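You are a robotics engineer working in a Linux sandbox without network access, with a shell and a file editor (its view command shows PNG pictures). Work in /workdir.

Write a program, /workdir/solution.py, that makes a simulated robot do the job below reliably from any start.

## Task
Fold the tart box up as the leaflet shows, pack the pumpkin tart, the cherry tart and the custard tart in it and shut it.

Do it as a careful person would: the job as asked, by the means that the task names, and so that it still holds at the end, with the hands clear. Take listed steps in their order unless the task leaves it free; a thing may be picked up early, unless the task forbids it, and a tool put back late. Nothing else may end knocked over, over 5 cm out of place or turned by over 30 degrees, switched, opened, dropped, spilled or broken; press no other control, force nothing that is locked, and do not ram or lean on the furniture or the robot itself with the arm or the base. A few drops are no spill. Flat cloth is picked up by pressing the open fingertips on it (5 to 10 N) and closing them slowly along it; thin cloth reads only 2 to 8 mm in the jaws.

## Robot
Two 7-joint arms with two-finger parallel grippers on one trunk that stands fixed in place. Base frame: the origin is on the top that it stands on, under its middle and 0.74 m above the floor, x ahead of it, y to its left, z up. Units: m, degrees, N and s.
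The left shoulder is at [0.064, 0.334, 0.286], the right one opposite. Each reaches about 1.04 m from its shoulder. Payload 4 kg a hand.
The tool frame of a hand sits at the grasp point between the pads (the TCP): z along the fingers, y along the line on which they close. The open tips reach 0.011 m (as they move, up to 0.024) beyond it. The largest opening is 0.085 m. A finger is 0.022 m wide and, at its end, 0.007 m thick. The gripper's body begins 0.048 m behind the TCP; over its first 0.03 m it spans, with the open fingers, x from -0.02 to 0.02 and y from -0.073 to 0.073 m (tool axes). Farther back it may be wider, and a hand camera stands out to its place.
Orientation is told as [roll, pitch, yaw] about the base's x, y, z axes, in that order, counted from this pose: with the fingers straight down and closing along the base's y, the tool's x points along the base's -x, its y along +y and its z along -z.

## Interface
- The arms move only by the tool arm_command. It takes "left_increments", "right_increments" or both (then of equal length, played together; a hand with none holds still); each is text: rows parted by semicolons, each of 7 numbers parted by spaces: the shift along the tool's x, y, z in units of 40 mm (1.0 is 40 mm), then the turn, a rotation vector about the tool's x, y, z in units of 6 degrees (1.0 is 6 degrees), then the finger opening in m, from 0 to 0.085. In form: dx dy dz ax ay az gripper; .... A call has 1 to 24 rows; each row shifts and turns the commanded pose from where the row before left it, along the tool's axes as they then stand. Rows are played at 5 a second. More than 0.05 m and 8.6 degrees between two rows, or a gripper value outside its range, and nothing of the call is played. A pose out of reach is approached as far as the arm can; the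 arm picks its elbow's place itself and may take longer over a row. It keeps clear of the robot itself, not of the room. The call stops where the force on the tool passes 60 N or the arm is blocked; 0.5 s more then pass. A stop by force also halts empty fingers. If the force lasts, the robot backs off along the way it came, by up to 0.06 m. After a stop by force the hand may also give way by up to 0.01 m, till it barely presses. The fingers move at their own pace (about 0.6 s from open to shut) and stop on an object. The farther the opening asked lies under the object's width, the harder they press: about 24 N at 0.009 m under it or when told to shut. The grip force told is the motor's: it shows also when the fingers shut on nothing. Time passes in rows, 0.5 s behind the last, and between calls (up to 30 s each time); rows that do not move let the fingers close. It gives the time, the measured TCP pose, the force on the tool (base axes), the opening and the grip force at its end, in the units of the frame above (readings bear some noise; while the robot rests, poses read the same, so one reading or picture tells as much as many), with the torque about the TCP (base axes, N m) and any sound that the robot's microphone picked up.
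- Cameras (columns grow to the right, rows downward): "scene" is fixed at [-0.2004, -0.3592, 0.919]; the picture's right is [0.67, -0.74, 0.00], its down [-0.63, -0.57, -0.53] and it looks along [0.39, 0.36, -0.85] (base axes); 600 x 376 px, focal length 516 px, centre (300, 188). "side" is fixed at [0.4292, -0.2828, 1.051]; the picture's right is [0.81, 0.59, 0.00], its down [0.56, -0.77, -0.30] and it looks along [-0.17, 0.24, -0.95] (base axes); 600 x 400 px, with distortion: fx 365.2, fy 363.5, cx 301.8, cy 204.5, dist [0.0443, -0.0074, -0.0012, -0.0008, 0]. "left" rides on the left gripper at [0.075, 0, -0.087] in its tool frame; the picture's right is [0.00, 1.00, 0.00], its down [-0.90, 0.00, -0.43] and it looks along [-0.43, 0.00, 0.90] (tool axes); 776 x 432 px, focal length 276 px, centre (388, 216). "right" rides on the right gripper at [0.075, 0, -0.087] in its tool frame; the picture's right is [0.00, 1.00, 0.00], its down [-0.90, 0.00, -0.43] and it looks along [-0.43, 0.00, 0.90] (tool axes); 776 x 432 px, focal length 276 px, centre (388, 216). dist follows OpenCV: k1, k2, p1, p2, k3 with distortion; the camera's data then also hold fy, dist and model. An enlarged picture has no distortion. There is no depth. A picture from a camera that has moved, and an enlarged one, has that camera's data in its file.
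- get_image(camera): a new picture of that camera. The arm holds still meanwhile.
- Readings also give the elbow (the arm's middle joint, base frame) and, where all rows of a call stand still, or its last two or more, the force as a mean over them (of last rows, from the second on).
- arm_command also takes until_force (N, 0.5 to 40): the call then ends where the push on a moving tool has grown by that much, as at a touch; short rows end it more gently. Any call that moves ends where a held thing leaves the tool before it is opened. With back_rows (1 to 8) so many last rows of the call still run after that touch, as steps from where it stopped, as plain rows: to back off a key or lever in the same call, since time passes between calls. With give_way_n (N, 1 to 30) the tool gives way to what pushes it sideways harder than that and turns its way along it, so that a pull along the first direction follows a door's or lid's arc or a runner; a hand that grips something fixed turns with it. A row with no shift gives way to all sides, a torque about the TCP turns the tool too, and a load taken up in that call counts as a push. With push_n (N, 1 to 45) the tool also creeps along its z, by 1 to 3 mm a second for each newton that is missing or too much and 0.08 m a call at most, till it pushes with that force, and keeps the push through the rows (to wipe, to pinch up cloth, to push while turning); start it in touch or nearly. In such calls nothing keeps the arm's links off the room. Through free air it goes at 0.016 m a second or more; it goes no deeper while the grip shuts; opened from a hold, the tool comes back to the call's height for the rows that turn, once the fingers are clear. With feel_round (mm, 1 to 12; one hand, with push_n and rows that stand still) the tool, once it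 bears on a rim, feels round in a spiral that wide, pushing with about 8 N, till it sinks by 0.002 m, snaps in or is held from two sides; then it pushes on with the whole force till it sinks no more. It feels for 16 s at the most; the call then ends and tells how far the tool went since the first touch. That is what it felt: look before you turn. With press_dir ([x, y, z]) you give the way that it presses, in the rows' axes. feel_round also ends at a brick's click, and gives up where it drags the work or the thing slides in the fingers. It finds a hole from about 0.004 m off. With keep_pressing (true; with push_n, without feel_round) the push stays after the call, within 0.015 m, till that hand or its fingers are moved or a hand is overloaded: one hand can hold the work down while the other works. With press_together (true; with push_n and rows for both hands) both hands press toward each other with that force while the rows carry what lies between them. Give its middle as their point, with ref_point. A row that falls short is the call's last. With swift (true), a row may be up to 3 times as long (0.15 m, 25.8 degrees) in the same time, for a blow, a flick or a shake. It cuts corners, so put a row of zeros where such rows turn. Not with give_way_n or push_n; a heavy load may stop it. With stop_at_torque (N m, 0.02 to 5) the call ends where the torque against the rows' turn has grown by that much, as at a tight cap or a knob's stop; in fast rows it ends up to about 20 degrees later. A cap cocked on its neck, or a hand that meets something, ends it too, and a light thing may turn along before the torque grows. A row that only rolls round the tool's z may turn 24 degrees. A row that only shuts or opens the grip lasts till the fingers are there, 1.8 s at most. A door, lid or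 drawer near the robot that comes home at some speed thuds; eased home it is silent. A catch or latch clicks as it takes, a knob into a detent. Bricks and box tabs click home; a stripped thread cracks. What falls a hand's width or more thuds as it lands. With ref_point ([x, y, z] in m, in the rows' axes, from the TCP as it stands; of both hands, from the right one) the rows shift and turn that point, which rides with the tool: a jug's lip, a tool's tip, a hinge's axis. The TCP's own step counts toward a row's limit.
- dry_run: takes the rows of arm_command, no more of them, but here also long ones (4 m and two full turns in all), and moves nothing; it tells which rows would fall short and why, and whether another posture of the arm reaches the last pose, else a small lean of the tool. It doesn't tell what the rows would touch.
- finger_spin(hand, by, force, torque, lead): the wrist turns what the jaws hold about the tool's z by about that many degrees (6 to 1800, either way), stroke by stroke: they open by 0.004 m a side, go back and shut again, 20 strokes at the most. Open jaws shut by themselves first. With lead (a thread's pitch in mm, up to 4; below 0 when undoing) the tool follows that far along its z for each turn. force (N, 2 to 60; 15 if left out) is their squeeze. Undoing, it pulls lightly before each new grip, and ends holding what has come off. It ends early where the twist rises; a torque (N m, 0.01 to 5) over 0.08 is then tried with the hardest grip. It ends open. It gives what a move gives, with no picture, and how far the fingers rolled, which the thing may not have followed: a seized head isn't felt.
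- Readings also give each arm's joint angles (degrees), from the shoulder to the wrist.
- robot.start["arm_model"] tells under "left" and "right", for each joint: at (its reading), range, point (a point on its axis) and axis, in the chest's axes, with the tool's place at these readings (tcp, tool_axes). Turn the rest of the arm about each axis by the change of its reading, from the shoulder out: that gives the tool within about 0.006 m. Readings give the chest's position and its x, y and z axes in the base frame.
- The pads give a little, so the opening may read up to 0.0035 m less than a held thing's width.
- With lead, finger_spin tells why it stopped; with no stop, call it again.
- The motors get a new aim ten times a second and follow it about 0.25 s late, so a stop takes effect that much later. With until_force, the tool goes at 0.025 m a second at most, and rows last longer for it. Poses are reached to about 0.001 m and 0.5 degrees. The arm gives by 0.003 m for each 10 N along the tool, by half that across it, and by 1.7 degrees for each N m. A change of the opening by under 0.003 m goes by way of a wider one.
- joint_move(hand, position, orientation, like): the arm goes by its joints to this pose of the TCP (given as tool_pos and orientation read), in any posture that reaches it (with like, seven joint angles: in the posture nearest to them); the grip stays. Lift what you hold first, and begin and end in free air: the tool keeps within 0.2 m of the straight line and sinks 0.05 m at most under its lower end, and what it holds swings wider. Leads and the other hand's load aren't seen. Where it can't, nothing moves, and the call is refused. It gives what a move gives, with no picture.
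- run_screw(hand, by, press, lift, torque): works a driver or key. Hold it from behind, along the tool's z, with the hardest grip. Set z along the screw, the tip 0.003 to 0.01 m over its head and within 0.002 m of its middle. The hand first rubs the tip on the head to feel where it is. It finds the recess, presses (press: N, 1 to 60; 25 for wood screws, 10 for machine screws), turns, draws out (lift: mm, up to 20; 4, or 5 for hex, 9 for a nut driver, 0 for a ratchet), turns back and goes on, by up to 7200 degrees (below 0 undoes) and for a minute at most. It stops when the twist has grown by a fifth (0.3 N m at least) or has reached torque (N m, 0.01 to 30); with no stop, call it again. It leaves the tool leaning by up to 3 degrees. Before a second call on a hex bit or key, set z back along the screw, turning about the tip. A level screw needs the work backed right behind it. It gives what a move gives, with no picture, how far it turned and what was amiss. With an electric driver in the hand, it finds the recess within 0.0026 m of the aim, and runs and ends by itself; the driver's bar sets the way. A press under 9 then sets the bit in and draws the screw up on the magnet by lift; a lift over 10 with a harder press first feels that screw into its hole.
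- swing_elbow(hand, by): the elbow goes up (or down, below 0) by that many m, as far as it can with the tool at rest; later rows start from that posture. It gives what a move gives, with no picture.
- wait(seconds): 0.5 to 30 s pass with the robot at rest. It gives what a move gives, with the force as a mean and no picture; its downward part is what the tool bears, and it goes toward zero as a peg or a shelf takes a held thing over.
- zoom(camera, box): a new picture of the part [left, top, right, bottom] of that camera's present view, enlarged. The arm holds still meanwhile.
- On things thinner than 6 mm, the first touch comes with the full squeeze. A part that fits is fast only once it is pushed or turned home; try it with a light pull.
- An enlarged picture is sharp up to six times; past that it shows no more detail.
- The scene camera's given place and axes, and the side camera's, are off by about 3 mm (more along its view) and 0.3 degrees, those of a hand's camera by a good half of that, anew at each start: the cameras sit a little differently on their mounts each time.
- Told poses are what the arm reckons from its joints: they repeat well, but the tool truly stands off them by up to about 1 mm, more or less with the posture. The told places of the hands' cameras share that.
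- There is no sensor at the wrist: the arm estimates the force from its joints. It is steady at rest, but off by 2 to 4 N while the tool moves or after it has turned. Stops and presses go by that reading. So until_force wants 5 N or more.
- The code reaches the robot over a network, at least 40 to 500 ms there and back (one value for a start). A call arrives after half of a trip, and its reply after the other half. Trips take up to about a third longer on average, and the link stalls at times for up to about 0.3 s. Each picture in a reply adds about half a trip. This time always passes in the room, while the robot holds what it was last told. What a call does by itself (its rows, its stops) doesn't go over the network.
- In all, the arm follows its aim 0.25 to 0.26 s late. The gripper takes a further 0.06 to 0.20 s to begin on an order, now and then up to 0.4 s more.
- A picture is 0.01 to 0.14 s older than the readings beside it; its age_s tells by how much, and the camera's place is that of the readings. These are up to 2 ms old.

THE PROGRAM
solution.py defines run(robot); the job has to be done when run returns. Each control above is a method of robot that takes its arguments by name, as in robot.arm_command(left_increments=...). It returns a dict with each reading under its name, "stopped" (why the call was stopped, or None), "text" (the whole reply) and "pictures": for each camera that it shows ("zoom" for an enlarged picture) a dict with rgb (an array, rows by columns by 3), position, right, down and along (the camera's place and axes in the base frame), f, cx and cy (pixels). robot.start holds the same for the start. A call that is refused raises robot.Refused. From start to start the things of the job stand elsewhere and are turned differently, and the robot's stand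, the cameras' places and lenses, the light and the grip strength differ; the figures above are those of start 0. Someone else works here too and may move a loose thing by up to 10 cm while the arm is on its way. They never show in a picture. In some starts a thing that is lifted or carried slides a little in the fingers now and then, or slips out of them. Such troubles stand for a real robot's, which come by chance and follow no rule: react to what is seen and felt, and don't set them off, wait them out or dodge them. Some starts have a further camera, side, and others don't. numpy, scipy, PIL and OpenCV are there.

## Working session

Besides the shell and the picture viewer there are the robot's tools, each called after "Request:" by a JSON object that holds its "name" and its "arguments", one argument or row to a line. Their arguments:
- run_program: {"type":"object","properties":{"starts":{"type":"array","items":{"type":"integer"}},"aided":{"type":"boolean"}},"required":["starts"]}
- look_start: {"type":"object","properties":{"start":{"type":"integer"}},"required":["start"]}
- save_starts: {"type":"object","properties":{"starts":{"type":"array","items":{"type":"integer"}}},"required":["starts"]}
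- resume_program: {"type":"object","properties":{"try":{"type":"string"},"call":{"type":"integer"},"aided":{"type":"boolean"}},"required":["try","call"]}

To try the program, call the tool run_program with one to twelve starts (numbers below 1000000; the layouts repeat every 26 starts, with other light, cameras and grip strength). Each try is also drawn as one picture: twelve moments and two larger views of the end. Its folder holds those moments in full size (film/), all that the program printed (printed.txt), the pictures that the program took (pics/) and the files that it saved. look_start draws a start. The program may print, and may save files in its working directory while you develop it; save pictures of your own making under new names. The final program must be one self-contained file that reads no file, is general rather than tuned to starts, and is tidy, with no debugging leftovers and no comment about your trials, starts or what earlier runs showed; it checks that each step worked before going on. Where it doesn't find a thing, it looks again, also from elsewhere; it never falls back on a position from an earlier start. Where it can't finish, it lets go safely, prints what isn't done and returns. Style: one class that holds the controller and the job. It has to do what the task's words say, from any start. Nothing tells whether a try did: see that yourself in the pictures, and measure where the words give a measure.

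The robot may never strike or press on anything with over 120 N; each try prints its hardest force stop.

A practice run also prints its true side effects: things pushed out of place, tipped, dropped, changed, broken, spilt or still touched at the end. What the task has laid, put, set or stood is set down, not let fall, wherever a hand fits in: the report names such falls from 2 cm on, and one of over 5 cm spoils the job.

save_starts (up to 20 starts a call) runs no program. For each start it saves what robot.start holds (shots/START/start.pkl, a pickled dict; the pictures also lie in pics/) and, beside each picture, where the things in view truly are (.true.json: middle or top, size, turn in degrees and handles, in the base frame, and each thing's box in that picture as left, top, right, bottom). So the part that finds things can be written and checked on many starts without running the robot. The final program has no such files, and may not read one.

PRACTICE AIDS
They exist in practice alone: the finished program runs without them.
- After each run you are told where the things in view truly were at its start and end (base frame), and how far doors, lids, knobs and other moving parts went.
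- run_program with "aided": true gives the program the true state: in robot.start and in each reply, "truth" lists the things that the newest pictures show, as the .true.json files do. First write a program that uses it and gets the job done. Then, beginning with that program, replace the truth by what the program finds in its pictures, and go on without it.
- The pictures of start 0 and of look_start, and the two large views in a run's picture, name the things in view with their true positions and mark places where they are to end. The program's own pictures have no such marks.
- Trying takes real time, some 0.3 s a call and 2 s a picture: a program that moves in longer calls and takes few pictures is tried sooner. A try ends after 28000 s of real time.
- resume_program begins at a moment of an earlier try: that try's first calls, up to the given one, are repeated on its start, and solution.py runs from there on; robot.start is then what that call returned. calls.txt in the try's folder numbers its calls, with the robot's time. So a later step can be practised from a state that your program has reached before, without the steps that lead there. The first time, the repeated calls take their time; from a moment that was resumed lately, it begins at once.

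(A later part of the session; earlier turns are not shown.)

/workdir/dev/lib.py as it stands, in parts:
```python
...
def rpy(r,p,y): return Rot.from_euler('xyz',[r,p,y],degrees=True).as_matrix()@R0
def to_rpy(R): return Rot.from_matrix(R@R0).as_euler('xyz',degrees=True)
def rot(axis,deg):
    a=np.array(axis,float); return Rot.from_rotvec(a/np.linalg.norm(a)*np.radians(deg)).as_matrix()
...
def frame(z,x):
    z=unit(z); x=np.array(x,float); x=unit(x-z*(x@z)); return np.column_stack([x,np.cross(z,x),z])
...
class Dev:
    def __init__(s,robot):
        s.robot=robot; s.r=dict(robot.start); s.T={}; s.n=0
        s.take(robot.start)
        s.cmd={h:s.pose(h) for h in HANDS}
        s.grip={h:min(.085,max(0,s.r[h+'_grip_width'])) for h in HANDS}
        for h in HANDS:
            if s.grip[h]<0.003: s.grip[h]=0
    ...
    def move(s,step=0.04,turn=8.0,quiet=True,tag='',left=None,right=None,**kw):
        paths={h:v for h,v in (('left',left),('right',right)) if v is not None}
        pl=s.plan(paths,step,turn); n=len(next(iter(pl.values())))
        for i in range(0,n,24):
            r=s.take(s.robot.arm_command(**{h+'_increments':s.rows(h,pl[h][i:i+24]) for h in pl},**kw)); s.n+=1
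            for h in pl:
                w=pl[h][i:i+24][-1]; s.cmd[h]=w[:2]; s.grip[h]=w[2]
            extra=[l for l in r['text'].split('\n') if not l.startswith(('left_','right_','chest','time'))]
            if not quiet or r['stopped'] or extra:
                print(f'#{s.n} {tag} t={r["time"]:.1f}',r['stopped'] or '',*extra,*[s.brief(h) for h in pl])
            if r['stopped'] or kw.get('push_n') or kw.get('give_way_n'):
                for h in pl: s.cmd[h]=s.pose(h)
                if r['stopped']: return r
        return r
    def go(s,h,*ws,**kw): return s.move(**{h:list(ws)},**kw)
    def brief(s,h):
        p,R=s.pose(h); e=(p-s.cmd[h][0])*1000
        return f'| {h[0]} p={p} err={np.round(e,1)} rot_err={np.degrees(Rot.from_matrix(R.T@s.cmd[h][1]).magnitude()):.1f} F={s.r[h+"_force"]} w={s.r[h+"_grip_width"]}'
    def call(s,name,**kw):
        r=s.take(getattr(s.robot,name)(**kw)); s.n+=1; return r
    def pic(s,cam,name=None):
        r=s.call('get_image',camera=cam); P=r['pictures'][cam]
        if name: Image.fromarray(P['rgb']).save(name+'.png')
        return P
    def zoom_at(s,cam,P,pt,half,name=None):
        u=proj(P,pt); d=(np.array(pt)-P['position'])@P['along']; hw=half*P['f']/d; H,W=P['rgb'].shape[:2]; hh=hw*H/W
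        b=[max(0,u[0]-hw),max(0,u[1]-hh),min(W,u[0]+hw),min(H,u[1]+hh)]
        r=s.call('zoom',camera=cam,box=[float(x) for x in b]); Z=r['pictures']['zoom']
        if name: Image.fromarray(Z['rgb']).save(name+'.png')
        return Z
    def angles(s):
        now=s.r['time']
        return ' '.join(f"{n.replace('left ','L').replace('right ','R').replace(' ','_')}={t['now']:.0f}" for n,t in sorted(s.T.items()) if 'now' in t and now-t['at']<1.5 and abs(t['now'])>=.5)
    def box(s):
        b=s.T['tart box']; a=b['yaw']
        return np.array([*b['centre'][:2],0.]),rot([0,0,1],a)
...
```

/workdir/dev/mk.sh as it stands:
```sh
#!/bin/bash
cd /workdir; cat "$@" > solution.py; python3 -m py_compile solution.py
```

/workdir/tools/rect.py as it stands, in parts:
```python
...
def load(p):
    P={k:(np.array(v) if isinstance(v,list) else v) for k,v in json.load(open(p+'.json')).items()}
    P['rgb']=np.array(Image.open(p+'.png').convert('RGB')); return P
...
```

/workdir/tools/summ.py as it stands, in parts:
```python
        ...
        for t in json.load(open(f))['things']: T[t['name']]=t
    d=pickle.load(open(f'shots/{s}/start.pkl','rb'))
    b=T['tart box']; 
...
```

View /workdir/pics/blank.png

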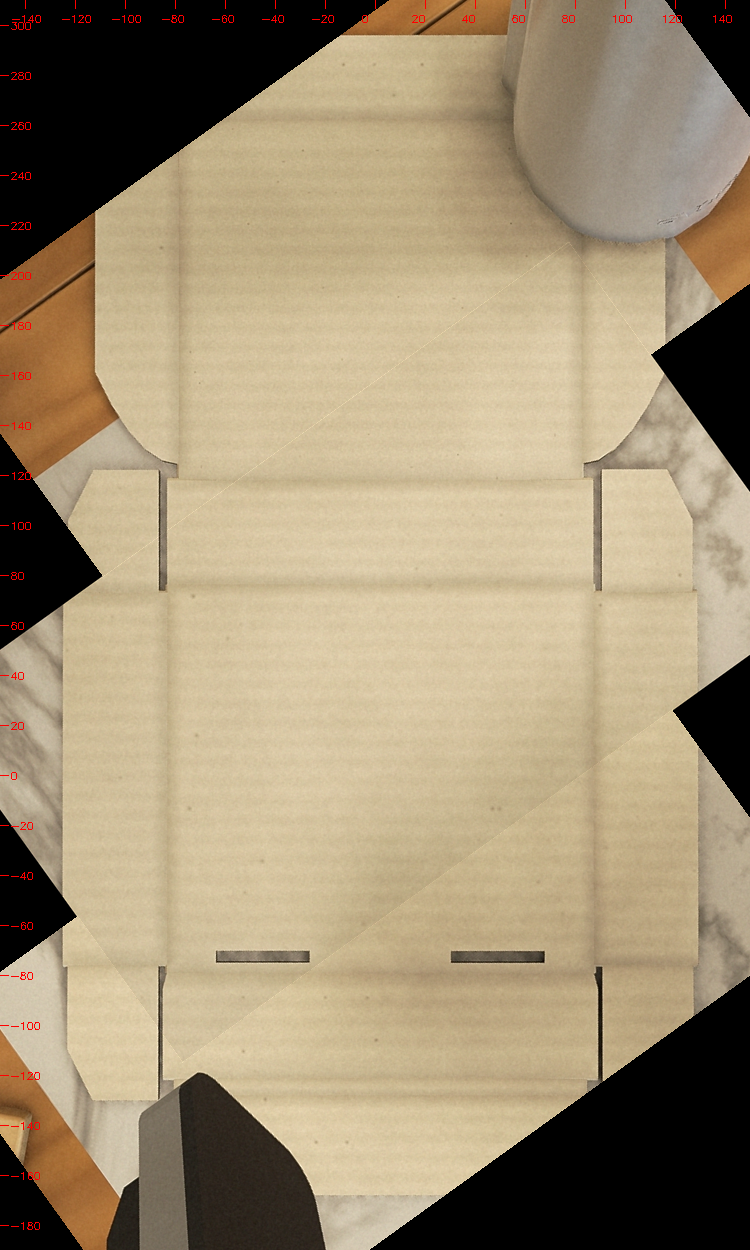

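```bash
cd /workdir; sed -i "s/not l.startswith(('left_','right_','chest','time'))/not l.startswith(('left_','right_','chest','time','left joints','right joints'))/" dev/lib.py; cat > dev/e2.py <<'E'
def run(robot):
    d=Dev(robot)
    c,B=d.box()
    cam=np.array([.075,0,-.087])
    # right camera looks level along +y at the left hand
    R=rpy(0,0,90)@rot([0,1,0],0)
    R=rot([1,0,0],90-25.5)@rpy(0,0,90)
    print(R@[-.43,0,.9])
    d.move(left=[([0.32,0.17,0.16],rpy(0,0,0),0.0)],right=[(np.array([0.32,-0.2,0.22])-R@cam,R,.085)],quiet=False)
    d.call('wait',seconds=1)
    for k,(yaw,g) in enumerate([(0,0),(-90,0),(-90,.03),(-90,.06),(-90,.085)]):
        d.go('left',(None,rpy(0,0,yaw),g),(None,None,g),(None,None,g),(None,None,g),quiet=False)
        print(d.r['text'] if k==0 else '')
        P=d.pic('right') if k==0 else P
        d.zoom_at('right',P,[0.32,.17,.25],.22,'g%d'%k)
    print(d.r['right_tool_pos'],d.r['right_orientation'])
E
dev/mk.sh dev/lib.py dev/e2.py
```

```text
(no output)
```

Request:
{"name": "run_program", "arguments": {
  "starts": [0]
}}

```text
start 0: the program crashed; ended at 0 s after 0 calls; force stops 0; side effects: none; picture: runs/006_start0/film.png
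truly, at the start (base frame, m): tart box middle [0.212, 0.1, 0.002], turned 54.0 degrees; pumpkin tart middle [0.342, -0.288, 0.019], turned 44.0 degrees; tart box inside top [0.21, 0.101, 0.003], turned 54.0 degrees; cherry tart middle [0.283, -0.226, 0.019], turned 44.0 degrees; custard tart middle [0.223, -0.164, 0.019], turned 44.0 degrees; tart box inner wall middle [0.329, 0.016, 0.002], turned to 0.0 degrees (shut 90.0, open 0.0); tart box wall top middle [0.31, 0.03, 0.002], turned to -0.0 degrees (shut 90.0, open 0.0); tart box front wall middle [0.291, 0.044, 0.002], turned to -0.0 degrees (shut 90.0, open 0.0); tart board middle [0.283, -0.226, 0.005], turned 44.0 degrees; tart box right front ear middle [0.353, 0.128, 0.002], turned to -0.0 degrees (shut 90.0, open 0.0); tart box left front ear middle [0.231, -0.042, 0.002], turned to -0.0 degrees (shut 90.0, open 0.0); tart box right side middle [0.273, 0.185, 0.002], turned to 0.0 degrees (shut 90.0, open 0.0); tart box left side middle [0.151, 0.015, 0.002], turned to 0.0 degrees (shut 90.0, open 0.0); tart box back wall middle [0.133, 0.157, 0.002], turned to -0.0 degrees (shut 90.0, open 0.0); tart box right back ear middle [0.194, 0.241, 0.002], turned to 0.0 degrees (shut 90.0, open 0.0); tart box left back ear middle [0.072, 0.072, 0.002], turned to 0.0 degrees (shut 90.0, open 0.0)
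truly, at the end (base frame, m): tart box middle [0.212, 0.1, 0.002], turned 54.0 degrees; pumpkin tart middle [0.342, -0.288, 0.019], turned 44.0 degrees; tart box inside top [0.21, 0.101, 0.003], turned 54.0 degrees; cherry tart middle [0.283, -0.226, 0.019], turned 44.0 degrees; custard tart middle [0.223, -0.164, 0.019], turned 44.0 degrees; tart box inner wall middle [0.329, 0.016, 0.002], turned to 0.0 degrees (shut 90.0, open 0.0); tart box wall top middle [0.31, 0.03, 0.002], turned to -0.0 degrees (shut 90.0, open 0.0); tart box front wall middle [0.291, 0.044, 0.002], turned to -0.0 degrees (shut 90.0, open 0.0); tart board middle [0.283, -0.226, 0.005], turned 44.0 degrees; tart box right front ear middle [0.353, 0.128, 0.002], turned to -0.0 degrees (shut 90.0, open 0.0); tart box left front ear middle [0.231, -0.042, 0.002], turned to -0.0 degrees (shut 90.0, open 0.0); tart box right side middle [0.273, 0.185, 0.002], turned to 0.0 degrees (shut 90.0, open 0.0); tart box left side middle [0.151, 0.015, 0.002], turned to 0.0 degrees (shut 90.0, open 0.0); tart box back wall middle [0.133, 0.157, 0.002], turned to -0.0 degrees (shut 90.0, open 0.0); tart box right back ear middle [0.194, 0.241, 0.002], turned to 0.0 degrees (shut 90.0, open 0.0); tart box left back ear middle [0.072, 0.072, 0.002], turned to 0.0 degrees (shut 90.0, open 0.0)
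truly, parts that move: tart box inner wall turns from 90 (shut) to 0 (open) degrees: 0 at the start, 0 to 0 on the way, 0 at the end; tart box wall top turns from 90 (shut) to 0 (open) degrees: -0 at the start, -0 to -0 on the way, -0 at the end; tart box front wall turns from 90 (shut) to 0 (open) degrees: -0 at the start, -0 to -0 on the way, -0 at the end; tart box right front ear turns from 90 (shut) to 0 (open) degrees: -0 at the start, -0 to -0 on the way, -0 at the end; tart box left front ear turns from 90 (shut) to 0 (open) degrees: -0 at the start, -0 to -0 on the way, -0 at the end; tart box right side turns from 90 (shut) to 0 (open) degrees: 0 at the start, 0 to 0 on the way, 0 at the end; tart box left side turns from 90 (shut) to 0 (open) degrees: 0 at the start, 0 to 0 on the way, 0 at the end; tart box back wall turns from 90 (shut) to 0 (open) degrees: -0 at the start, -0 to -0 on the way, -0 at the end
Traceback (most recent call last):
  File "solution.py", line 93, in run
    c,B=d.box()
        ~~~~~^^
  File "solution.py", line 86, in box
    b=s.T['tart box']; a=b['yaw']
      ~~~^^^^^^^^^^^^
KeyError: 'tart box'
```

Request:
{"name": "run_program", "arguments": {
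  "starts": [0],
  "aided": true
}}

```text
start 0: the program crashed; ended at 6 s after 5 calls; force stops 0; side effects: none; picture: runs/007_start0/film.png
truly, at the start (base frame, m): tart box middle [0.212, 0.1, 0.002], turned 54.0 degrees; pumpkin tart middle [0.342, -0.288, 0.019], turned 44.0 degrees; tart box inside top [0.21, 0.101, 0.003], turned 54.0 degrees; cherry tart middle [0.283, -0.226, 0.019], turned 44.0 degrees; custard tart middle [0.223, -0.164, 0.019], turned 44.0 degrees; tart box inner wall middle [0.329, 0.016, 0.002], turned to 0.0 degrees (shut 90.0, open 0.0); tart box wall top middle [0.31, 0.03, 0.002], turned to -0.0 degrees (shut 90.0, open 0.0); tart box front wall middle [0.291, 0.044, 0.002], turned to -0.0 degrees (shut 90.0, open 0.0); tart board middle [0.283, -0.226, 0.005], turned 44.0 degrees; tart box right front ear middle [0.353, 0.128, 0.002], turned to -0.0 degrees (shut 90.0, open 0.0); tart box left front ear middle [0.231, -0.042, 0.002], turned to -0.0 degrees (shut 90.0, open 0.0); tart box right side middle [0.273, 0.185, 0.002], turned to 0.0 degrees (shut 90.0, open 0.0); tart box left side middle [0.151, 0.015, 0.002], turned to 0.0 degrees (shut 90.0, open 0.0); tart box back wall middle [0.133, 0.157, 0.002], turned to -0.0 degrees (shut 90.0, open 0.0); tart box right back ear middle [0.194, 0.241, 0.002], turned to 0.0 degrees (shut 90.0, open 0.0); tart box left back ear middle [0.072, 0.072, 0.002], turned to 0.0 degrees (shut 90.0, open 0.0)
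truly, at the end (base frame, m): tart box middle [0.212, 0.1, 0.002], turned 54.0 degrees; pumpkin tart middle [0.342, -0.288, 0.019], turned 44.0 degrees; tart box inside top [0.21, 0.101, 0.003], turned 54.0 degrees; cherry tart middle [0.283, -0.226, 0.019], turned 44.0 degrees; custard tart middle [0.223, -0.164, 0.019], turned 44.0 degrees; tart box inner wall middle [0.329, 0.016, 0.002], turned to 0.0 degrees (shut 90.0, open 0.0); tart box wall top middle [0.31, 0.03, 0.002], turned to -0.0 degrees (shut 90.0, open 0.0); tart box front wall middle [0.291, 0.044, 0.002], turned to -0.0 degrees (shut 90.0, open 0.0); tart box right front ear middle [0.353, 0.128, 0.002], turned to -0.0 degrees (shut 90.0, open 0.0); tart board middle [0.283, -0.226, 0.005], turned 44.0 degrees; tart box left front ear middle [0.231, -0.042, 0.002], turned to -0.0 degrees (shut 90.0, open 0.0); tart box right side middle [0.273, 0.185, 0.002], turned to 0.0 degrees (shut 90.0, open 0.0); tart box left side middle [0.151, 0.015, 0.002], turned to 0.0 degrees (shut 90.0, open 0.0); tart box back wall middle [0.133, 0.157, 0.002], turned to -0.0 degrees (shut 90.0, open 0.0); tart box right back ear middle [0.194, 0.241, 0.002], turned to 0.0 degrees (shut 90.0, open 0.0); tart box left back ear middle [0.072, 0.072, 0.002], turned to 0.0 degrees (shut 90.0, open 0.0)
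truly, parts that move: tart box inner wall turns from 90 (shut) to 0 (open) degrees: 0 at the start, 0 to 0 on the way, 0 at the end; tart box wall top turns from 90 (shut) to 0 (open) degrees: -0 at the start, -0 to -0 on the way, -0 at the end; tart box front wall turns from 90 (shut) to 0 (open) degrees: -0 at the start, -0 to -0 on the way, -0 at the end; tart box right front ear turns from 90 (shut) to 0 (open) degrees: -0 at the start, -0 to -0 on the way, -0 at the end; tart box left front ear turns from 90 (shut) to 0 (open) degrees: -0 at the start, -0 to -0 on the way, -0 at the end; tart box right side turns from 90 (shut) to 0 (open) degrees: 0 at the start, 0 to 0 on the way, 0 at the end; tart box left side turns from 90 (shut) to 0 (open) degrees: 0 at the start, 0 to 0 on the way, 0 at the end; tart box back wall turns from 90 (shut) to 0 (open) degrees: -0 at the start, -0 to -0 on the way, -0 at the end
[0.     0.9974 0.0007]
#1  t=1.4 stopped in row 4 (right hand): the arm was blocked; the commanded pose is now the measured one the right upper arm leant on something, up to 19 N stops so far: 1 stopped in row 4 (right hand): the arm was blocked; the commanded pose is now the measured one | l p=[0.3676 0.049  0.2606] err=[  47.6 -121.   100.6] rot_err=0.1 F=[-1.8, -0.7, -1.7] w=0.0 | r p=[ 0.4269 -0.2771  0.237 ] err=[ 106.9 -187.9  -13.2] rot_err=90.7 F=[-0.7, -0.3, 0.0] w=0.0853
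#3  t=5.0  the right upper arm leant on something, up to 6 N stops so far: 1 | l p=[0.3676 0.0488 0.2608] err=[ 0.  -0.2  0.2] rot_err=0.1 F=[-1.5, -0.4, -0.4] w=0.0
time: 5.0
left_tool_pos: [0.3676, 0.0488, 0.2608]
left_orientation: [0.0, -0.1, 0.0]
left_force: [-1.5, -0.4, -0.4]
left_mean force: [-2.04, -0.57, -0.54]
left_torque: [0.14, -0.18, 0.01]
left_grip_width: 0.0
left_finger_force: 19.4
left_joint angles: [40.5, 17.3, -2.5, 94.6, 0.9, 68.1, 136.8]
left_elbow: [0.159, 0.2529, 0.6879]
right_tool_pos: [0.4272, -0.2772, 0.2373]
right_orientation: [6.1, -8.1, 11.7]
right_force: [-0.6, -0.2, 0.0]
right_mean force: [-0.62, -0.33, 0.01]
right_torque: [-0.01, -0.14, -0.18]
right_grip_width: 0.0853
right_finger_force: 0.0
right_joint angles: [-49.6, 18.8, -65.1, 110.9, 13.9, 53.3, 171.6]
right_elbow: [0.137, -0.4351, 0.6859]
left joints allow a turn about the tool's z of: [40.0, -360.0]
the right upper arm leant on something, up to 6 N
chest position: [-0.0, -0.0002, 0.2857]
chest axes: [[1.0, 0.0, 0.0001], [0.0, 1.0, -0.0001], [-0.0001, 0.0001, 1.0]]
stops so far: 1
Traceback (most recent call last):
  File "solution.py", line 105, in run
    d.zoom_at('right',P,[0.32,.17,.25],.22,'g%d'%k)
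    ~~~~~~~~~^^^^^^^^^^^^^^^^^^^^^^^^^^^^^^^^^^^^^^
  File "solution.py", line 79, in zoom_at
    r=s.call('zoom',camera=cam,box=[float(x) for x in b]); Z=r['pictures']['zoom']
  File "solution.py", line 71, in call
    r=s.take(getattr(s.robot,name)(**kw)); s.n+=1; return r
             ~~~~~~~~~~~~~~~~~~~~~^^^^^^
Refused: 875.5783460652302 is not a number from 0 to 776
```

```bash
cd /workdir; cat > tools/layouts.py <<'E'
import pickle,numpy as np,cv2
from PIL import Image
def rect(P,x0,x1,y0,y1,res,z=0.0):
    Y,X=np.meshgrid(np.arange(y1,y0,-res),np.arange(x1,x0,-res))
    W=np.stack([X,Y,X*0+z],-1)-P['position']
    d=W@P['along']; u=P['cx']+P['f']*(W@P['right'])/d-.5; v=P['cy']+P['f']*(W@P['down'])/d-.5
    H,Wd=P['rgb'].shape[:2]
    return cv2.remap(P['rgb'],u.astype('f4'),v.astype('f4'),cv2.INTER_LINEAR),(u>0)&(u<Wd-1)&(v>0)&(v<H-1)&(d>0)
tiles=[]
res=.0045
for s in range(26):
    d=pickle.load(open(f'shots/{s}/start.pkl','rb'))
    out=None
    for c in ('scene','side'):
        im,m=rect(d['pictures'][c],-.4,.75,-.8,.8,res)
        if out is None: out=im*m[...,None]; M=m
        else: out[m&~M]=im[m&~M]; M|=m
    out=np.ascontiguousarray(out.astype('u1'))
    px=lambda x,y:(int((.8-y)/res),int((.75-x)/res))
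    for p in [(0,0),(.06,.33),(.06,-.33)]: cv2.circle(out,px(*p),10,(255,0,0),1)
    cv2.rectangle(out,px(.4,.2),px(.1,-.2),(0,255,0),1)
    cv2.putText(out,str(s),(5,20),0,.7,(0,255,255),2)
    tiles.append(out)
tiles+= [tiles[0]*0]*4
Image.fromarray(np.vstack([np.hstack(tiles[i:i+5]) for i in range(0,30,5)])).save('pics/layouts.png')
E
python3 tools/layouts.py
```

```text
(no output)
```

View /workdir/pics/layouts.png

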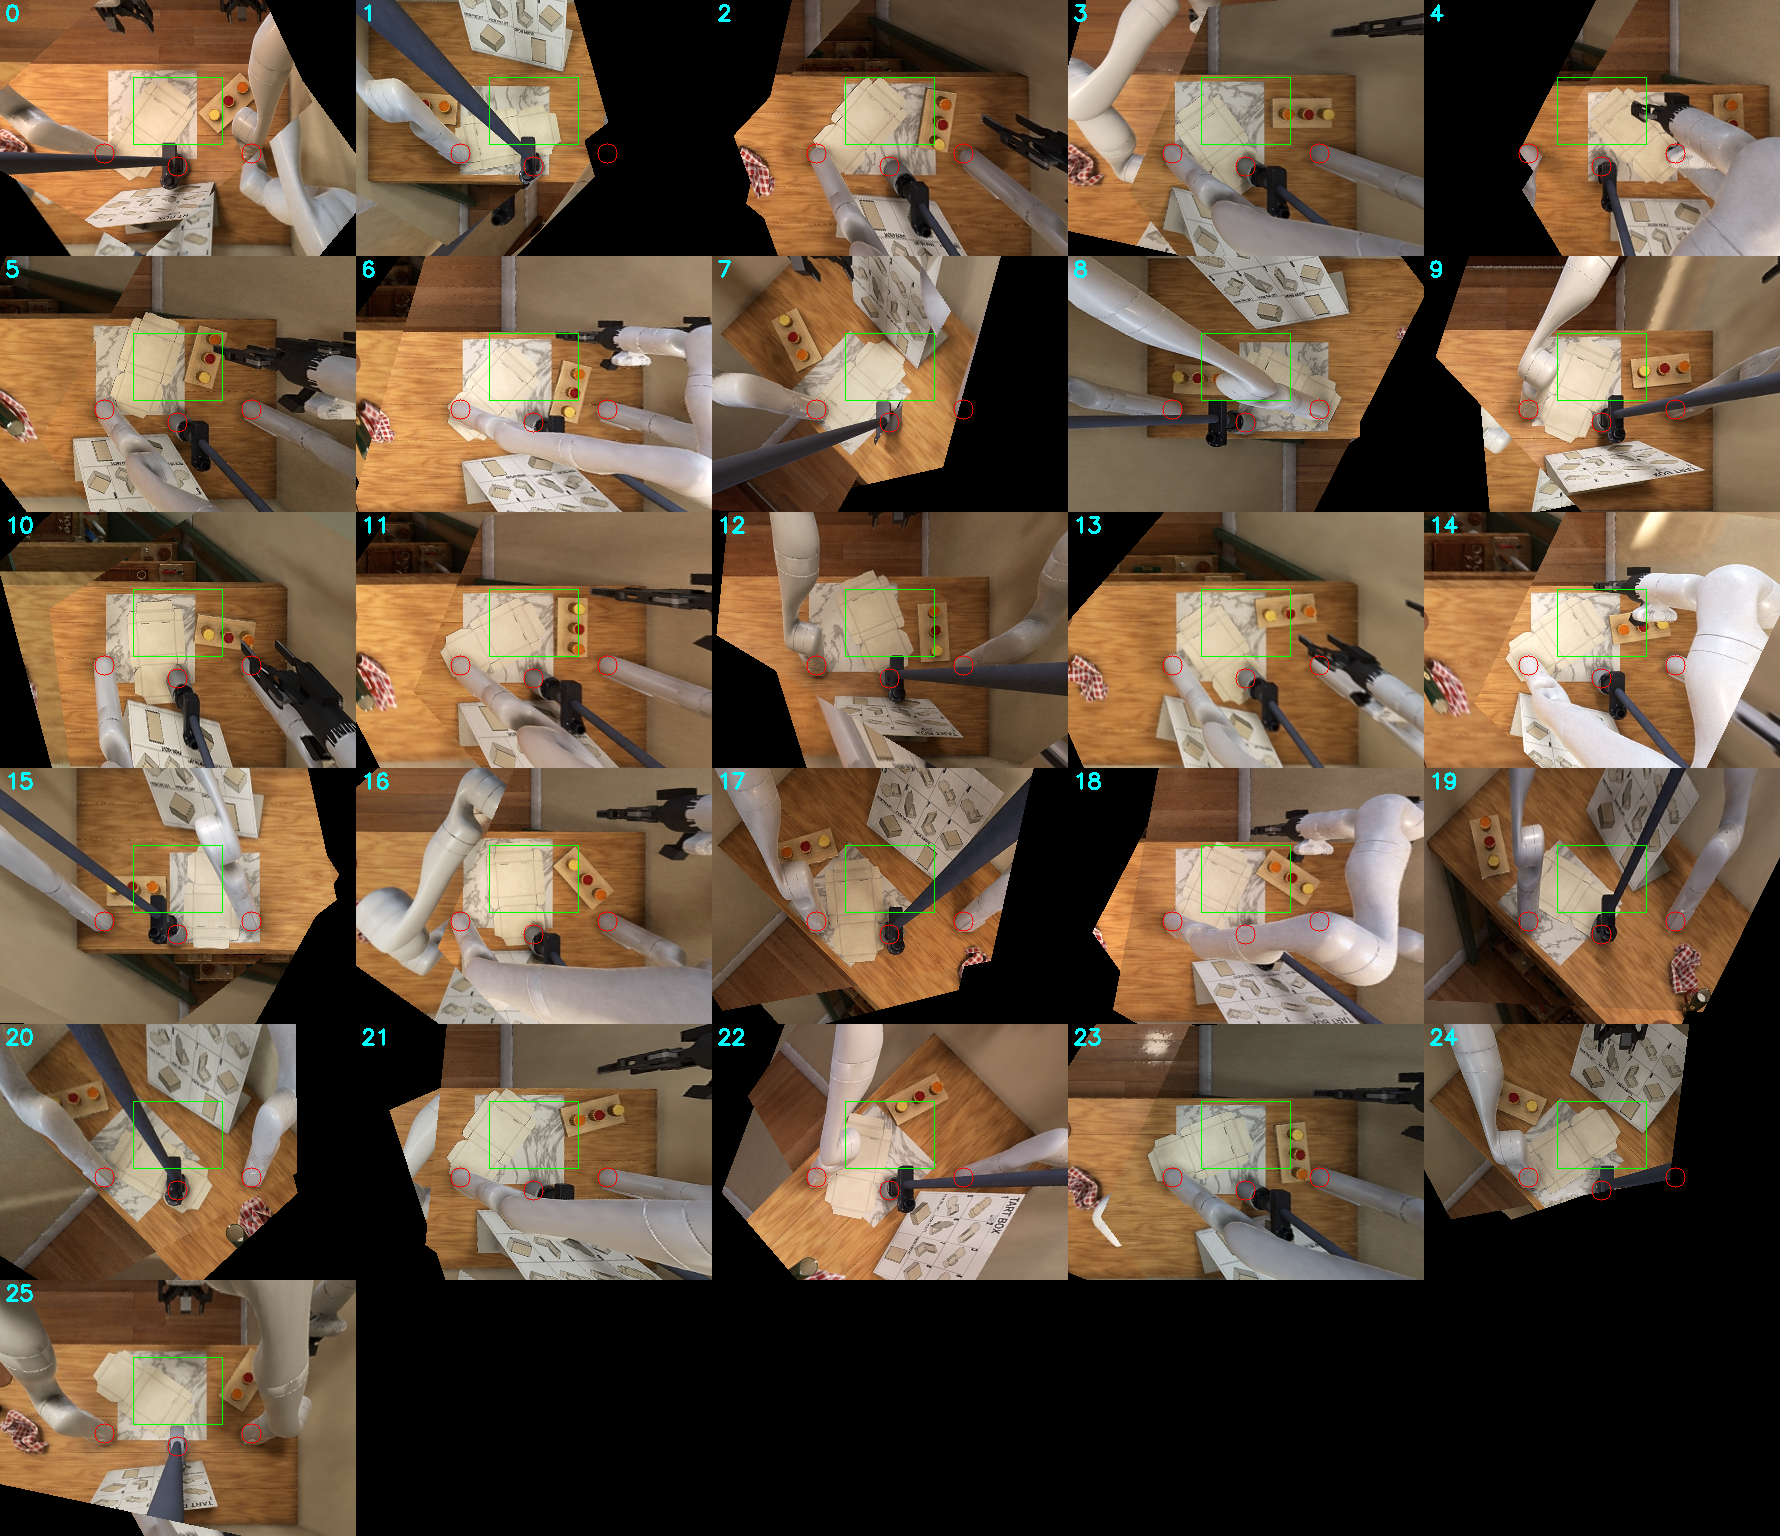

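```bash
cd /workdir; cat >> dev/lib.py <<'E'
class Kin:
    def __init__(k,model,chest):
        k.q0=np.radians(model['at']); k.pt=np.array(model['point'])+chest; k.ax=np.array(model['axis']); k.ax/=np.linalg.norm(k.ax,axis=1)[:,None]
        k.tcp=np.array(model['tcp'])+chest; k.Rt=np.array(model['tool_axes']).T; k.lim=np.radians(model['range'])
    def fk(k,q):
        R=np.eye(3); t=np.zeros(3); P=[];A=[]
        for i in range(7):
            P.append(R@k.pt[i]+t); A.append(R@k.ax[i])
            Q=cv2.Rodrigues(k.ax[i]*(q[i]-k.q0[i]))[0]
            t=t+R@(k.pt[i]-Q@k.pt[i]); R=R@Q
        return R@k.tcp+t,R@k.Rt,np.array(P),np.array(A)
    def ik(k,p,R,q,up=0.5,it=60,side=np.zeros(3)):
        q=np.array(q,float)
        for _ in range(it):
            x,Q,P,A=k.fk(q); e=np.r_[p-x,0.3*Rot.from_matrix(R@Q.T).as_rotvec()]
            J=np.vstack([np.cross(A,x-P).T,0.3*A.T]); Jp=J.T@np.linalg.inv(J@J.T+1e-5*np.eye(6))
            g=np.zeros(7); g[:3]=np.cross(A[:3],P[3]-P[:3])@(np.array([0,0,1.])+side)
            dq=Jp@e+up*4*(g-Jp@J@g); dq*=min(1,.4/max(1e-9,abs(dq).max())); q=q+dq
        q=(q+np.pi)%(2*np.pi)-np.pi
        return q,np.linalg.norm(e)
def jmove(d,h,p,R,side=(0,0,0)):
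    K=Kin(d.model[h],np.array([0,0,.2858])); q=np.radians(d.r[h+'_joint angles'])
    q,e=K.ik(np.array(p,float),R,q,side=np.array(side,float))
    r=d.call('joint_move',hand=h,position=[float(v) for v in p],orientation=[float(v) for v in to_rpy(R)],like=[float(v) for v in np.degrees(q)])
    d.cmd[h]=(np.array(p,float),R)
    print(f'#{d.n} jmove',h,np.round(np.degrees(q)),round(e,4),r[h+'_joint angles'],r['stopped'],d.brief(h),extra(r))
    return r
def extra(r): return [l for l in r['text'].split('\n') if not l.startswith(('left_','right_','chest','time','left joints','right joints','stops so'))]
import builtins,pickle,os
_LOG=open('log.txt','w')
def print(*a,**k): builtins.print(*a,**k,file=_LOG,flush=True)
E
sed -i "s/s.robot=robot; s.r=dict(robot.start); s.T={}; s.n=0/s.robot=robot; s.r=dict(robot.start); s.T={}; s.n=0; s.model=robot.start.get('arm_model') or ARM_MODEL/" dev/lib.py
python3 - <<'E'
import pickle
d=pickle.load(open('/workdir/shots/0/start.pkl','rb'))
open('/workdir/dev/lib.py','a').write('ARM_MODEL='+repr(d['arm_model'])+'\n')
E
cat > dev/e2.py <<'E'
def run(robot):
    d=Dev(robot)
    cam=np.array([.075,0,-.087])
    R=frame([0,np.cos(np.radians(25.5)),-np.sin(np.radians(25.5))],[0,0,-1])
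    R=frame([0,np.cos(np.radians(25.5)),np.sin(np.radians(25.5))*-1],[0,0,1])
    print(R@[-.43,0,.9])
    jmove(d,'left',[0.4,0.15,0.14],rpy(0,0,0))
    R=frame([0,1,-1],[0,0,-1])
    print(R@[-.43,0,.9])
    jmove(d,'right',np.array([0.4,-0.25,0.3])-R@cam,R)
    for k,(yaw,g) in enumerate([(0,0),(90,0),(90,.03),(90,.06),(90,.085)]):
        d.go('left',(None,rpy(0,0,yaw),g),(None,None,g),(None,None,g),(None,None,g),quiet=False)
        print(d.r['left_joint angles'])
        P=d.pic('right') if k==0 else P
        d.zoom_at('right',P,[0.4,.15,.23],.24,'g%d'%k)
        print(d.r['left_tool_pos'])
E
dev/mk.sh dev/lib.py dev/e2.py
```

```text
(no output)
```

Request:
{"name": "run_program", "arguments": {
  "starts": [4],
  "aided": true
}}

```text
start 4: the program ran to its end; ended at 18 s after 13 calls; force stops 0; side effects: none; picture: runs/008_start4/film.png
truly, at the start (base frame, m): tart box middle [0.184, -0.11, 0.002], turned 132.0 degrees; pumpkin tart middle [0.283, -0.552, 0.019], turned 92.0 degrees; tart box inside top [0.182, -0.111, 0.003], turned 132.0 degrees; cherry tart middle [0.197, -0.555, 0.019], turned 92.0 degrees; custard tart middle [0.111, -0.559, 0.019], turned 92.0 degrees; tart box left front ear middle [0.327, -0.121, 0.002], turned to -0.0 degrees (shut 90.0, open 0.0); tart box inner wall middle [0.291, -0.013, 0.002], turned to 0.0 degrees (shut 90.0, open 0.0); tart box wall top middle [0.273, -0.028, 0.002], turned to -0.0 degrees (shut 90.0, open 0.0); tart board middle [0.197, -0.555, 0.005], turned 92.0 degrees; tart box front wall middle [0.256, -0.044, 0.002], turned to -0.0 degrees (shut 90.0, open 0.0); tart box left side middle [0.254, -0.187, 0.002], turned to 0.0 degrees (shut 90.0, open 0.0);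 tart box right front ear middle [0.187, 0.034, 0.002], turned to -0.0 degrees (shut 90.0, open 0.0); tart box right side middle [0.113, -0.032, 0.002], turned to 0.0 degrees (shut 90.0, open 0.0); tart box left back ear middle [0.182, -0.252, 0.002], turned to 0.0 degrees (shut 90.0, open 0.0); tart box back wall middle [0.111, -0.175, 0.002], turned to -0.0 degrees (shut 90.0, open 0.0)
truly, at the end (base frame, m): tart box middle [0.184, -0.11, 0.002], turned 132.0 degrees; pumpkin tart middle [0.283, -0.552, 0.019], turned 92.0 degrees; tart box inside top [0.182, -0.111, 0.003], turned 132.0 degrees; cherry tart middle [0.197, -0.555, 0.019], turned 92.0 degrees; custard tart middle [0.111, -0.559, 0.019], turned 92.0 degrees; tart box inner wall middle [0.291, -0.013, 0.002], turned to 0.0 degrees (shut 90.0, open 0.0); tart box wall top middle [0.273, -0.028, 0.002], turned to -0.0 degrees (shut 90.0, open 0.0); tart box front wall middle [0.256, -0.044, 0.002], turned to -0.0 degrees (shut 90.0, open 0.0); tart box right front ear middle [0.187, 0.034, 0.002], turned to -0.0 degrees (shut 90.0, open 0.0); tart box left front ear middle [0.327, -0.121, 0.002], turned to -0.0 degrees (shut 90.0, open 0.0); tart box left side middle [0.254, -0.187, 0.002], turned to 0.0 degrees (shut 90.0, open 0.0); tart box right side middle [0.113, -0.032, 0.002], turned to 0.0 degrees (shut 90.0, open 0.0); tart box left back ear middle [0.182, -0.252, 0.002], turned to 0.0 degrees (shut 90.0, open 0.0); tart box back wall middle [0.111, -0.175, 0.002], turned to -0.0 degrees (shut 90.0, open 0.0); tart box left lid wing middle [0.105, -0.309, 0.002], turned to 0.0 degrees (shut 90.0, open 0.0)
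truly, parts that move: tart box left front ear turns from 90 (shut) to 0 (open) degrees: -0 at the start, -0 to -0 on the way, -0 at the end; tart box inner wall turns from 90 (shut) to 0 (open) degrees: 0 at the start, 0 to 0 on the way, 0 at the end; tart box wall top turns from 90 (shut) to 0 (open) degrees: -0 at the start, -0 to -0 on the way, -0 at the end; tart box front wall turns from 90 (shut) to 0 (open) degrees: -0 at the start, -0 to -0 on the way, -0 at the end; tart box left side turns from 90 (shut) to 0 (open) degrees: 0 at the start, 0 to 0 on the way, 0 at the end; tart box right front ear turns from 90 (shut) to 0 (open) degrees: -0 at the start, -0 to -0 on the way, -0 at the end; tart box right side turns from 90 (shut) to 0 (open) degrees: 0 at the start, 0 to 0 on the way, 0 at the end; tart box left back ear turns from 90 (shut) to 0 (open) degrees: 0 at the start, 0 to 0 on the way, 0 at the end
```

```bash
cd /workdir; cat $(ls -d runs/* | tail -1)/log.txt
```

```text
[ 0.      0.6272 -0.7756]
#1 jmove left [ 30.  23.   3. 113.  -2.  45. 154.] 0.0 [28.8, 23.0, 1.8, 112.4, -1.3, 44.8, 153.8] None | l p=[0.4005 0.1504 0.1398] err=[ 0.5  0.4 -0.2] rot_err=0.2 F=[-1.2, -0.6, 1.3] w=0.0851 []
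[ 0.      0.9405 -0.3323]
#2 jmove right [ -8.  12.  -5. 114. -49.  67. -61.] 0.0 [-9.0, 12.1, -5.6, 114.6, -49.0, 66.5, -60.8] None | r p=[ 0.3995 -0.1351  0.2915] err=[-0.5  0.3 -0. ] rot_err=0.2 F=[5.3, -3.9, -0.5] w=0.0851 []
#3  t=8.2  | l p=[0.4005 0.1501 0.1397] err=[ 0.5  0.1 -0.3] rot_err=0.2 F=[-1.5, -0.4, 1.4] w=0.0
[28.9, 23.1, 1.8, 112.3, -1.3, 44.8, 153.7]
[0.4005, 0.1501, 0.1397]
#6  t=12.1  | l p=[0.4    0.1502 0.14  ] err=[0.  0.2 0. ] rot_err=0.3 F=[-2.8, -1.2, 0.5] w=0.0
[44.1, 23.4, 21.7, 113.3, -11.7, 45.2, 74.4]
[0.4, 0.1502, 0.14]
#8  t=14.2  | l p=[0.4    0.1502 0.14  ] err=[0.  0.2 0. ] rot_err=0.2 F=[-2.4, -1.5, 0.3] w=0.0299
[44.1, 23.4, 21.7, 113.3, -11.7, 45.2, 74.4]
[0.4, 0.1502, 0.14]
#10  t=16.0  | l p=[0.4    0.1502 0.1399] err=[ 0.   0.2 -0.1] rot_err=0.2 F=[-2.4, -1.6, 0.3] w=0.0601
[44.1, 23.4, 21.7, 113.3, -11.7, 45.2, 74.4]
[0.4, 0.1502, 0.1399]
#12  t=18.0  | l p=[0.4    0.1503 0.1399] err=[ 0.   0.3 -0.1] rot_err=0.3 F=[-2.3, -1.3, 0.8] w=0.0847
[44.1, 23.4, 21.7, 113.3, -11.7, 45.2, 74.4]
[0.4, 0.1503, 0.1399]
```

```bash
cd /workdir; cat > tools/grip.py <<'E'
import sys; sys.path.insert(0,'tools')
from rect import *
import glob
fs=sorted(glob.glob('runs/008_start4/pics/*zoom.json'))
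tiles=[]
res=.0005
for k in (0,1,2,4):
    P=load(fs[k][:-5])
    X,Z=np.meshgrid(np.arange(-.11,.11,res),np.arange(.24,-.04,-res))
    W=np.stack([.4+X,X*0+.15,.14+Z],-1)-P['position']
    d=W@P['along']; u=P['cx']+P['f']*(W@P['right'])/d-.5; v=P['cy']+P['f']*(W@P['down'])/d-.5
    im=cv2.remap(P['rgb'],u.astype('f4'),v.astype('f4'),cv2.INTER_CUBIC)
    im=(255*(im/255.)**.55).astype('u1')
    for x in range(-100,101,20):
        for z in range(-20,240,20):
            cv2.circle(im,(int((x+110)*2),int((240-z)*2)),1 if x or z else 3,(0,255,0) if x and z else (255,0,0),-1)
    tiles.append(im)
Image.fromarray(np.hstack(tiles)).save('pics/grip.png')
E
python3 tools/grip.py
```

```text
(no output)
```

View /workdir/pics/grip.png

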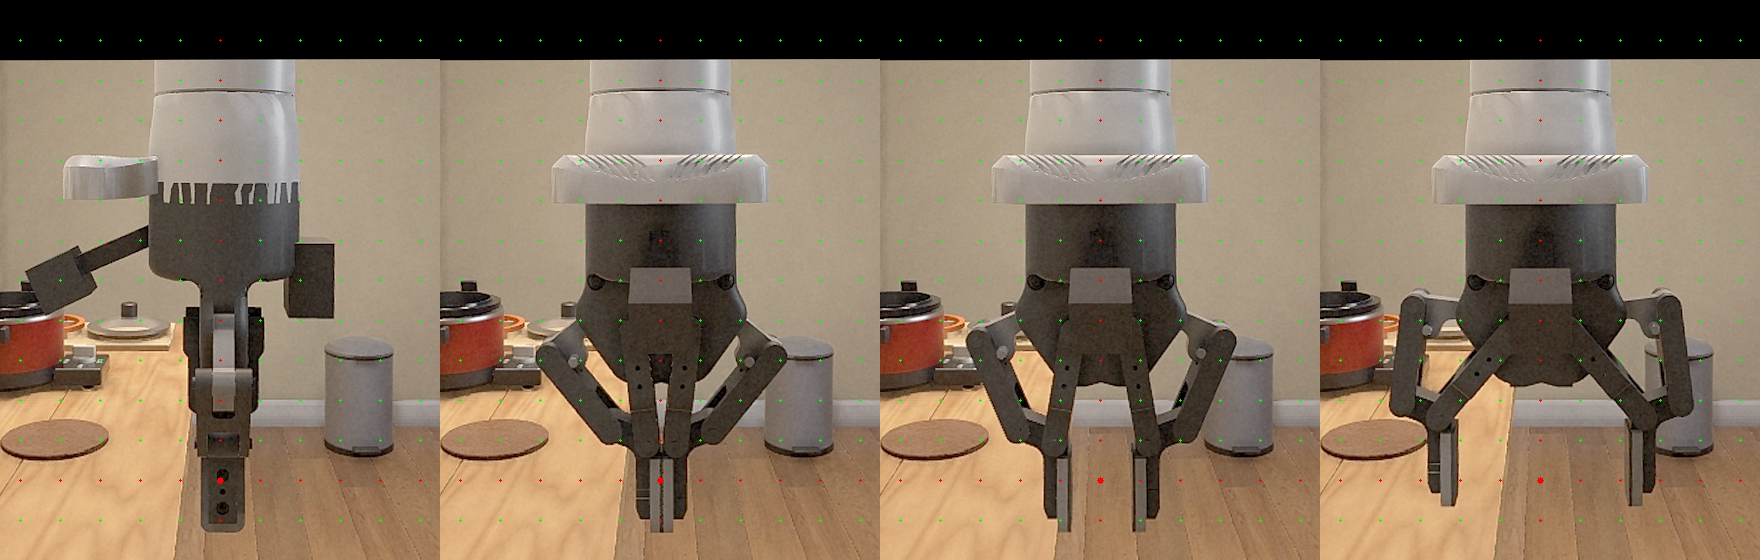

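```bash
cd /workdir
cat >> dev/lib.py <<'E'
def tip(w): return 0.011+np.sqrt(.05705**2-(w/2-.005)**2)-.043
def tcp(pt,R,off): return np.array(pt,float)-R@np.array(off,float)
def state(d,tag=''):
    b=d.T['tart box']; print('   ',tag,'box',b['centre'],b['yaw'],'tilt',b['tilt'],d.angles())
E
cat > dev/e3.py <<'E'
def run(robot):
    d=Dev(robot)
    c,B=d.box(); W=lambda x,y,z:c+B@np.array([x,y,z])/1000
    X=B[:,0]; Y=B[:,1]; Z=np.array([0,0,1.])
    RL=frame(-Z-0.3*X,X); RR=frame(-Z,-X)
    oL=[0,0,tip(0)]; oR=[-.011,0,tip(0)]
    jmove(d,'left',tcp(W(30,0,150),RL,oL),RL)
    jmove(d,'right',tcp(W(-135,0,150),RR,oR),RR)
    d.move(left=[(tcp(W(30,0,15),RL,oL),RL,0)],right=[(tcp(W(-131,0,8),RR,oR),RR,0)],quiet=False)
    d.pic('scene')
    d.go('left',(tcp(W(30,0,-5),RL,oL),RL,0),until_force=10,quiet=False)
    d.go('right',(tcp(W(-131,0,-5),RR,oR),RR,0),until_force=6,quiet=False)
    for k in range(4):
        d.go('right',(d.cmd['right'][0]+[0,0,.0005],None),(None,None),(None,None),quiet=False)
        print(d.r.get('right_mean force'))
        if k==2: break
    z0=(d.cmd['right'][0]+RR@oR)[2]*1000
    print('z0',z0)
    d.go('right',(tcp(W(-118,0,z0),RR,oR),RR,0),until_force=5,quiet=False)
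    e=B.T@(d.cmd['right'][0]+RR@oR-c)*1000; print('edge',e); state(d)
    r=-e[0]-84
    def arc(a): a=np.radians(a); return tcp(W(-84-r*np.cos(a),0,z0+r*np.sin(a)),RR,oR)
    for a0,a1 in ((0,10),(10,20),(20,30),(30,45),(45,60)):
        d.go('right',*[(arc(a),RR) for a in np.linspace(a0,a1,4)[1:]],quiet=False); state(d,a1)
    P=d.pic('scene'); d.zoom_at('scene',P,W(-84,0,20),.15,'a')
    d.go('right',(d.cmd['right'][0]-X*.03,RR),quiet=False); d.pic('scene'); state(d,'released')
E
dev/mk.sh dev/lib.py dev/e3.py; cat > tools/last.sh <<'E'
#!/bin/bash
cd /workdir; R=$(ls -d runs/* | sort -t/ -k2 -n | tail -1); ln -sfn $R last; echo $R; cat $R/log.txt | cut -c1-${1:-330}
E
chmod +x tools/last.sh
```

```text
(no output)
```

Request:
{"name": "run_program", "arguments": {
  "starts": [16],
  "aided": true
}}

```text
start 16: the program ran to its end; ended at 41 s after 19 calls; force stops 0; side effects: none; picture: runs/009_start16/film.png
truly, at the start (base frame, m): tart box middle [0.255, 0.086, 0.002], turned 95.0 degrees; pumpkin tart middle [0.197, -0.267, 0.019], turned -48.0 degrees; tart box inside top [0.253, 0.086, 0.003], turned 95.0 degrees; cherry tart middle [0.261, -0.209, 0.019], turned -48.0 degrees; custard tart middle [0.325, -0.152, 0.019], turned -48.0 degrees; tart box inner wall middle [0.399, 0.097, 0.002], turned to 0.0 degrees (shut 90.0, open 0.0); tart box left front ear middle [0.362, -0.01, 0.002], turned to -0.0 degrees (shut 90.0, open 0.0); tart box wall top middle [0.375, 0.096, 0.002], turned to 0.0 degrees (shut 90.0, open 0.0); tart box front wall middle [0.352, 0.094, 0.002], turned to -0.0 degrees (shut 90.0, open 0.0); tart box left side middle [0.263, -0.018, 0.002], turned to 0.0 degrees (shut 90.0, open 0.0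); tart box right front ear middle [0.345, 0.198, 0.002], turned to -0.0 degrees (shut 90.0, open 0.0); tart board middle [0.261, -0.209, 0.005], turned -48.0 degrees
truly, at the end (base frame, m): tart box middle [0.255, 0.086, 0.002], turned 95.0 degrees; pumpkin tart middle [0.197, -0.267, 0.019], turned -48.0 degrees; tart box inside top [0.253, 0.086, 0.003], turned 95.0 degrees; cherry tart middle [0.261, -0.209, 0.019], turned -48.0 degrees; custard tart middle [0.325, -0.152, 0.019], turned -48.0 degrees; tart box left side middle [0.263, -0.018, 0.002], turned to 0.0 degrees (shut 90.0, open 0.0); tart box right side middle [0.246, 0.19, 0.002], turned to 0.0 degrees (shut 90.0, open 0.0); tart box front wall middle [0.352, 0.094, 0.002], turned to -0.0 degrees (shut 90.0, open 0.0); tart box back wall middle [0.158, 0.078, 0.002], turned to -0.0 degrees (shut 90.0, open 0.0); tart box left front ear middle [0.362, -0.01, 0.002], turned to -0.0 degrees (shut 90.0, open 0.0); tart box left back ear middle [0.167, -0.026, 0.002], turned to 0.0 degrees (shut 90.0, open 0.0); tart box right back ear middle [0.15, 0.182, 0.002], turned to 0.0 degrees (shut 90.0, open 0.0); tart box right front ear middle [0.345, 0.198, 0.002], turned to -0.0 degrees (shut 90.0, open 0.0); tart box wall top middle [0.375, 0.096, 0.002], turned to 0.0 degrees (shut 90.0, open 0.0); tart box inner wall middle [0.399, 0.097, 0.002], turned to 0.0 degrees (shut 90.0, open 0.0); tart board middle [0.261, -0.209, 0.005], turned -48.0 degrees
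truly, parts that move: tart box inner wall turns from 90 (shut) to 0 (open) degrees: 0 at the start, 0 to 0 on the way, 0 at the end; tart box left front ear turns from 90 (shut) to 0 (open) degrees: -0 at the start, -0 to -0 on the way, -0 at the end; tart box wall top turns from 90 (shut) to 0 (open) degrees: 0 at the start, 0 to 0 on the way, 0 at the end; tart box front wall turns from 90 (shut) to 0 (open) degrees: -0 at the start, -0 to -0 on the way, -0 at the end; tart box left side turns from 90 (shut) to 0 (open) degrees: 0 at the start, 0 to 0 on the way, 0 at the end; tart box right front ear turns from 90 (shut) to 0 (open) degrees: -0 at the start, -0 to -0 on the way, -0 at the end; tart box right side turns from 90 (shut) to 0 (open) degrees: 0 at the start, 0 to 0 on the way, 0 at the end; tart box back wall turns from 90 (shut) to 0 (open) degrees: -0 at the start, -0 to -0 on the way, -0 at the end
```

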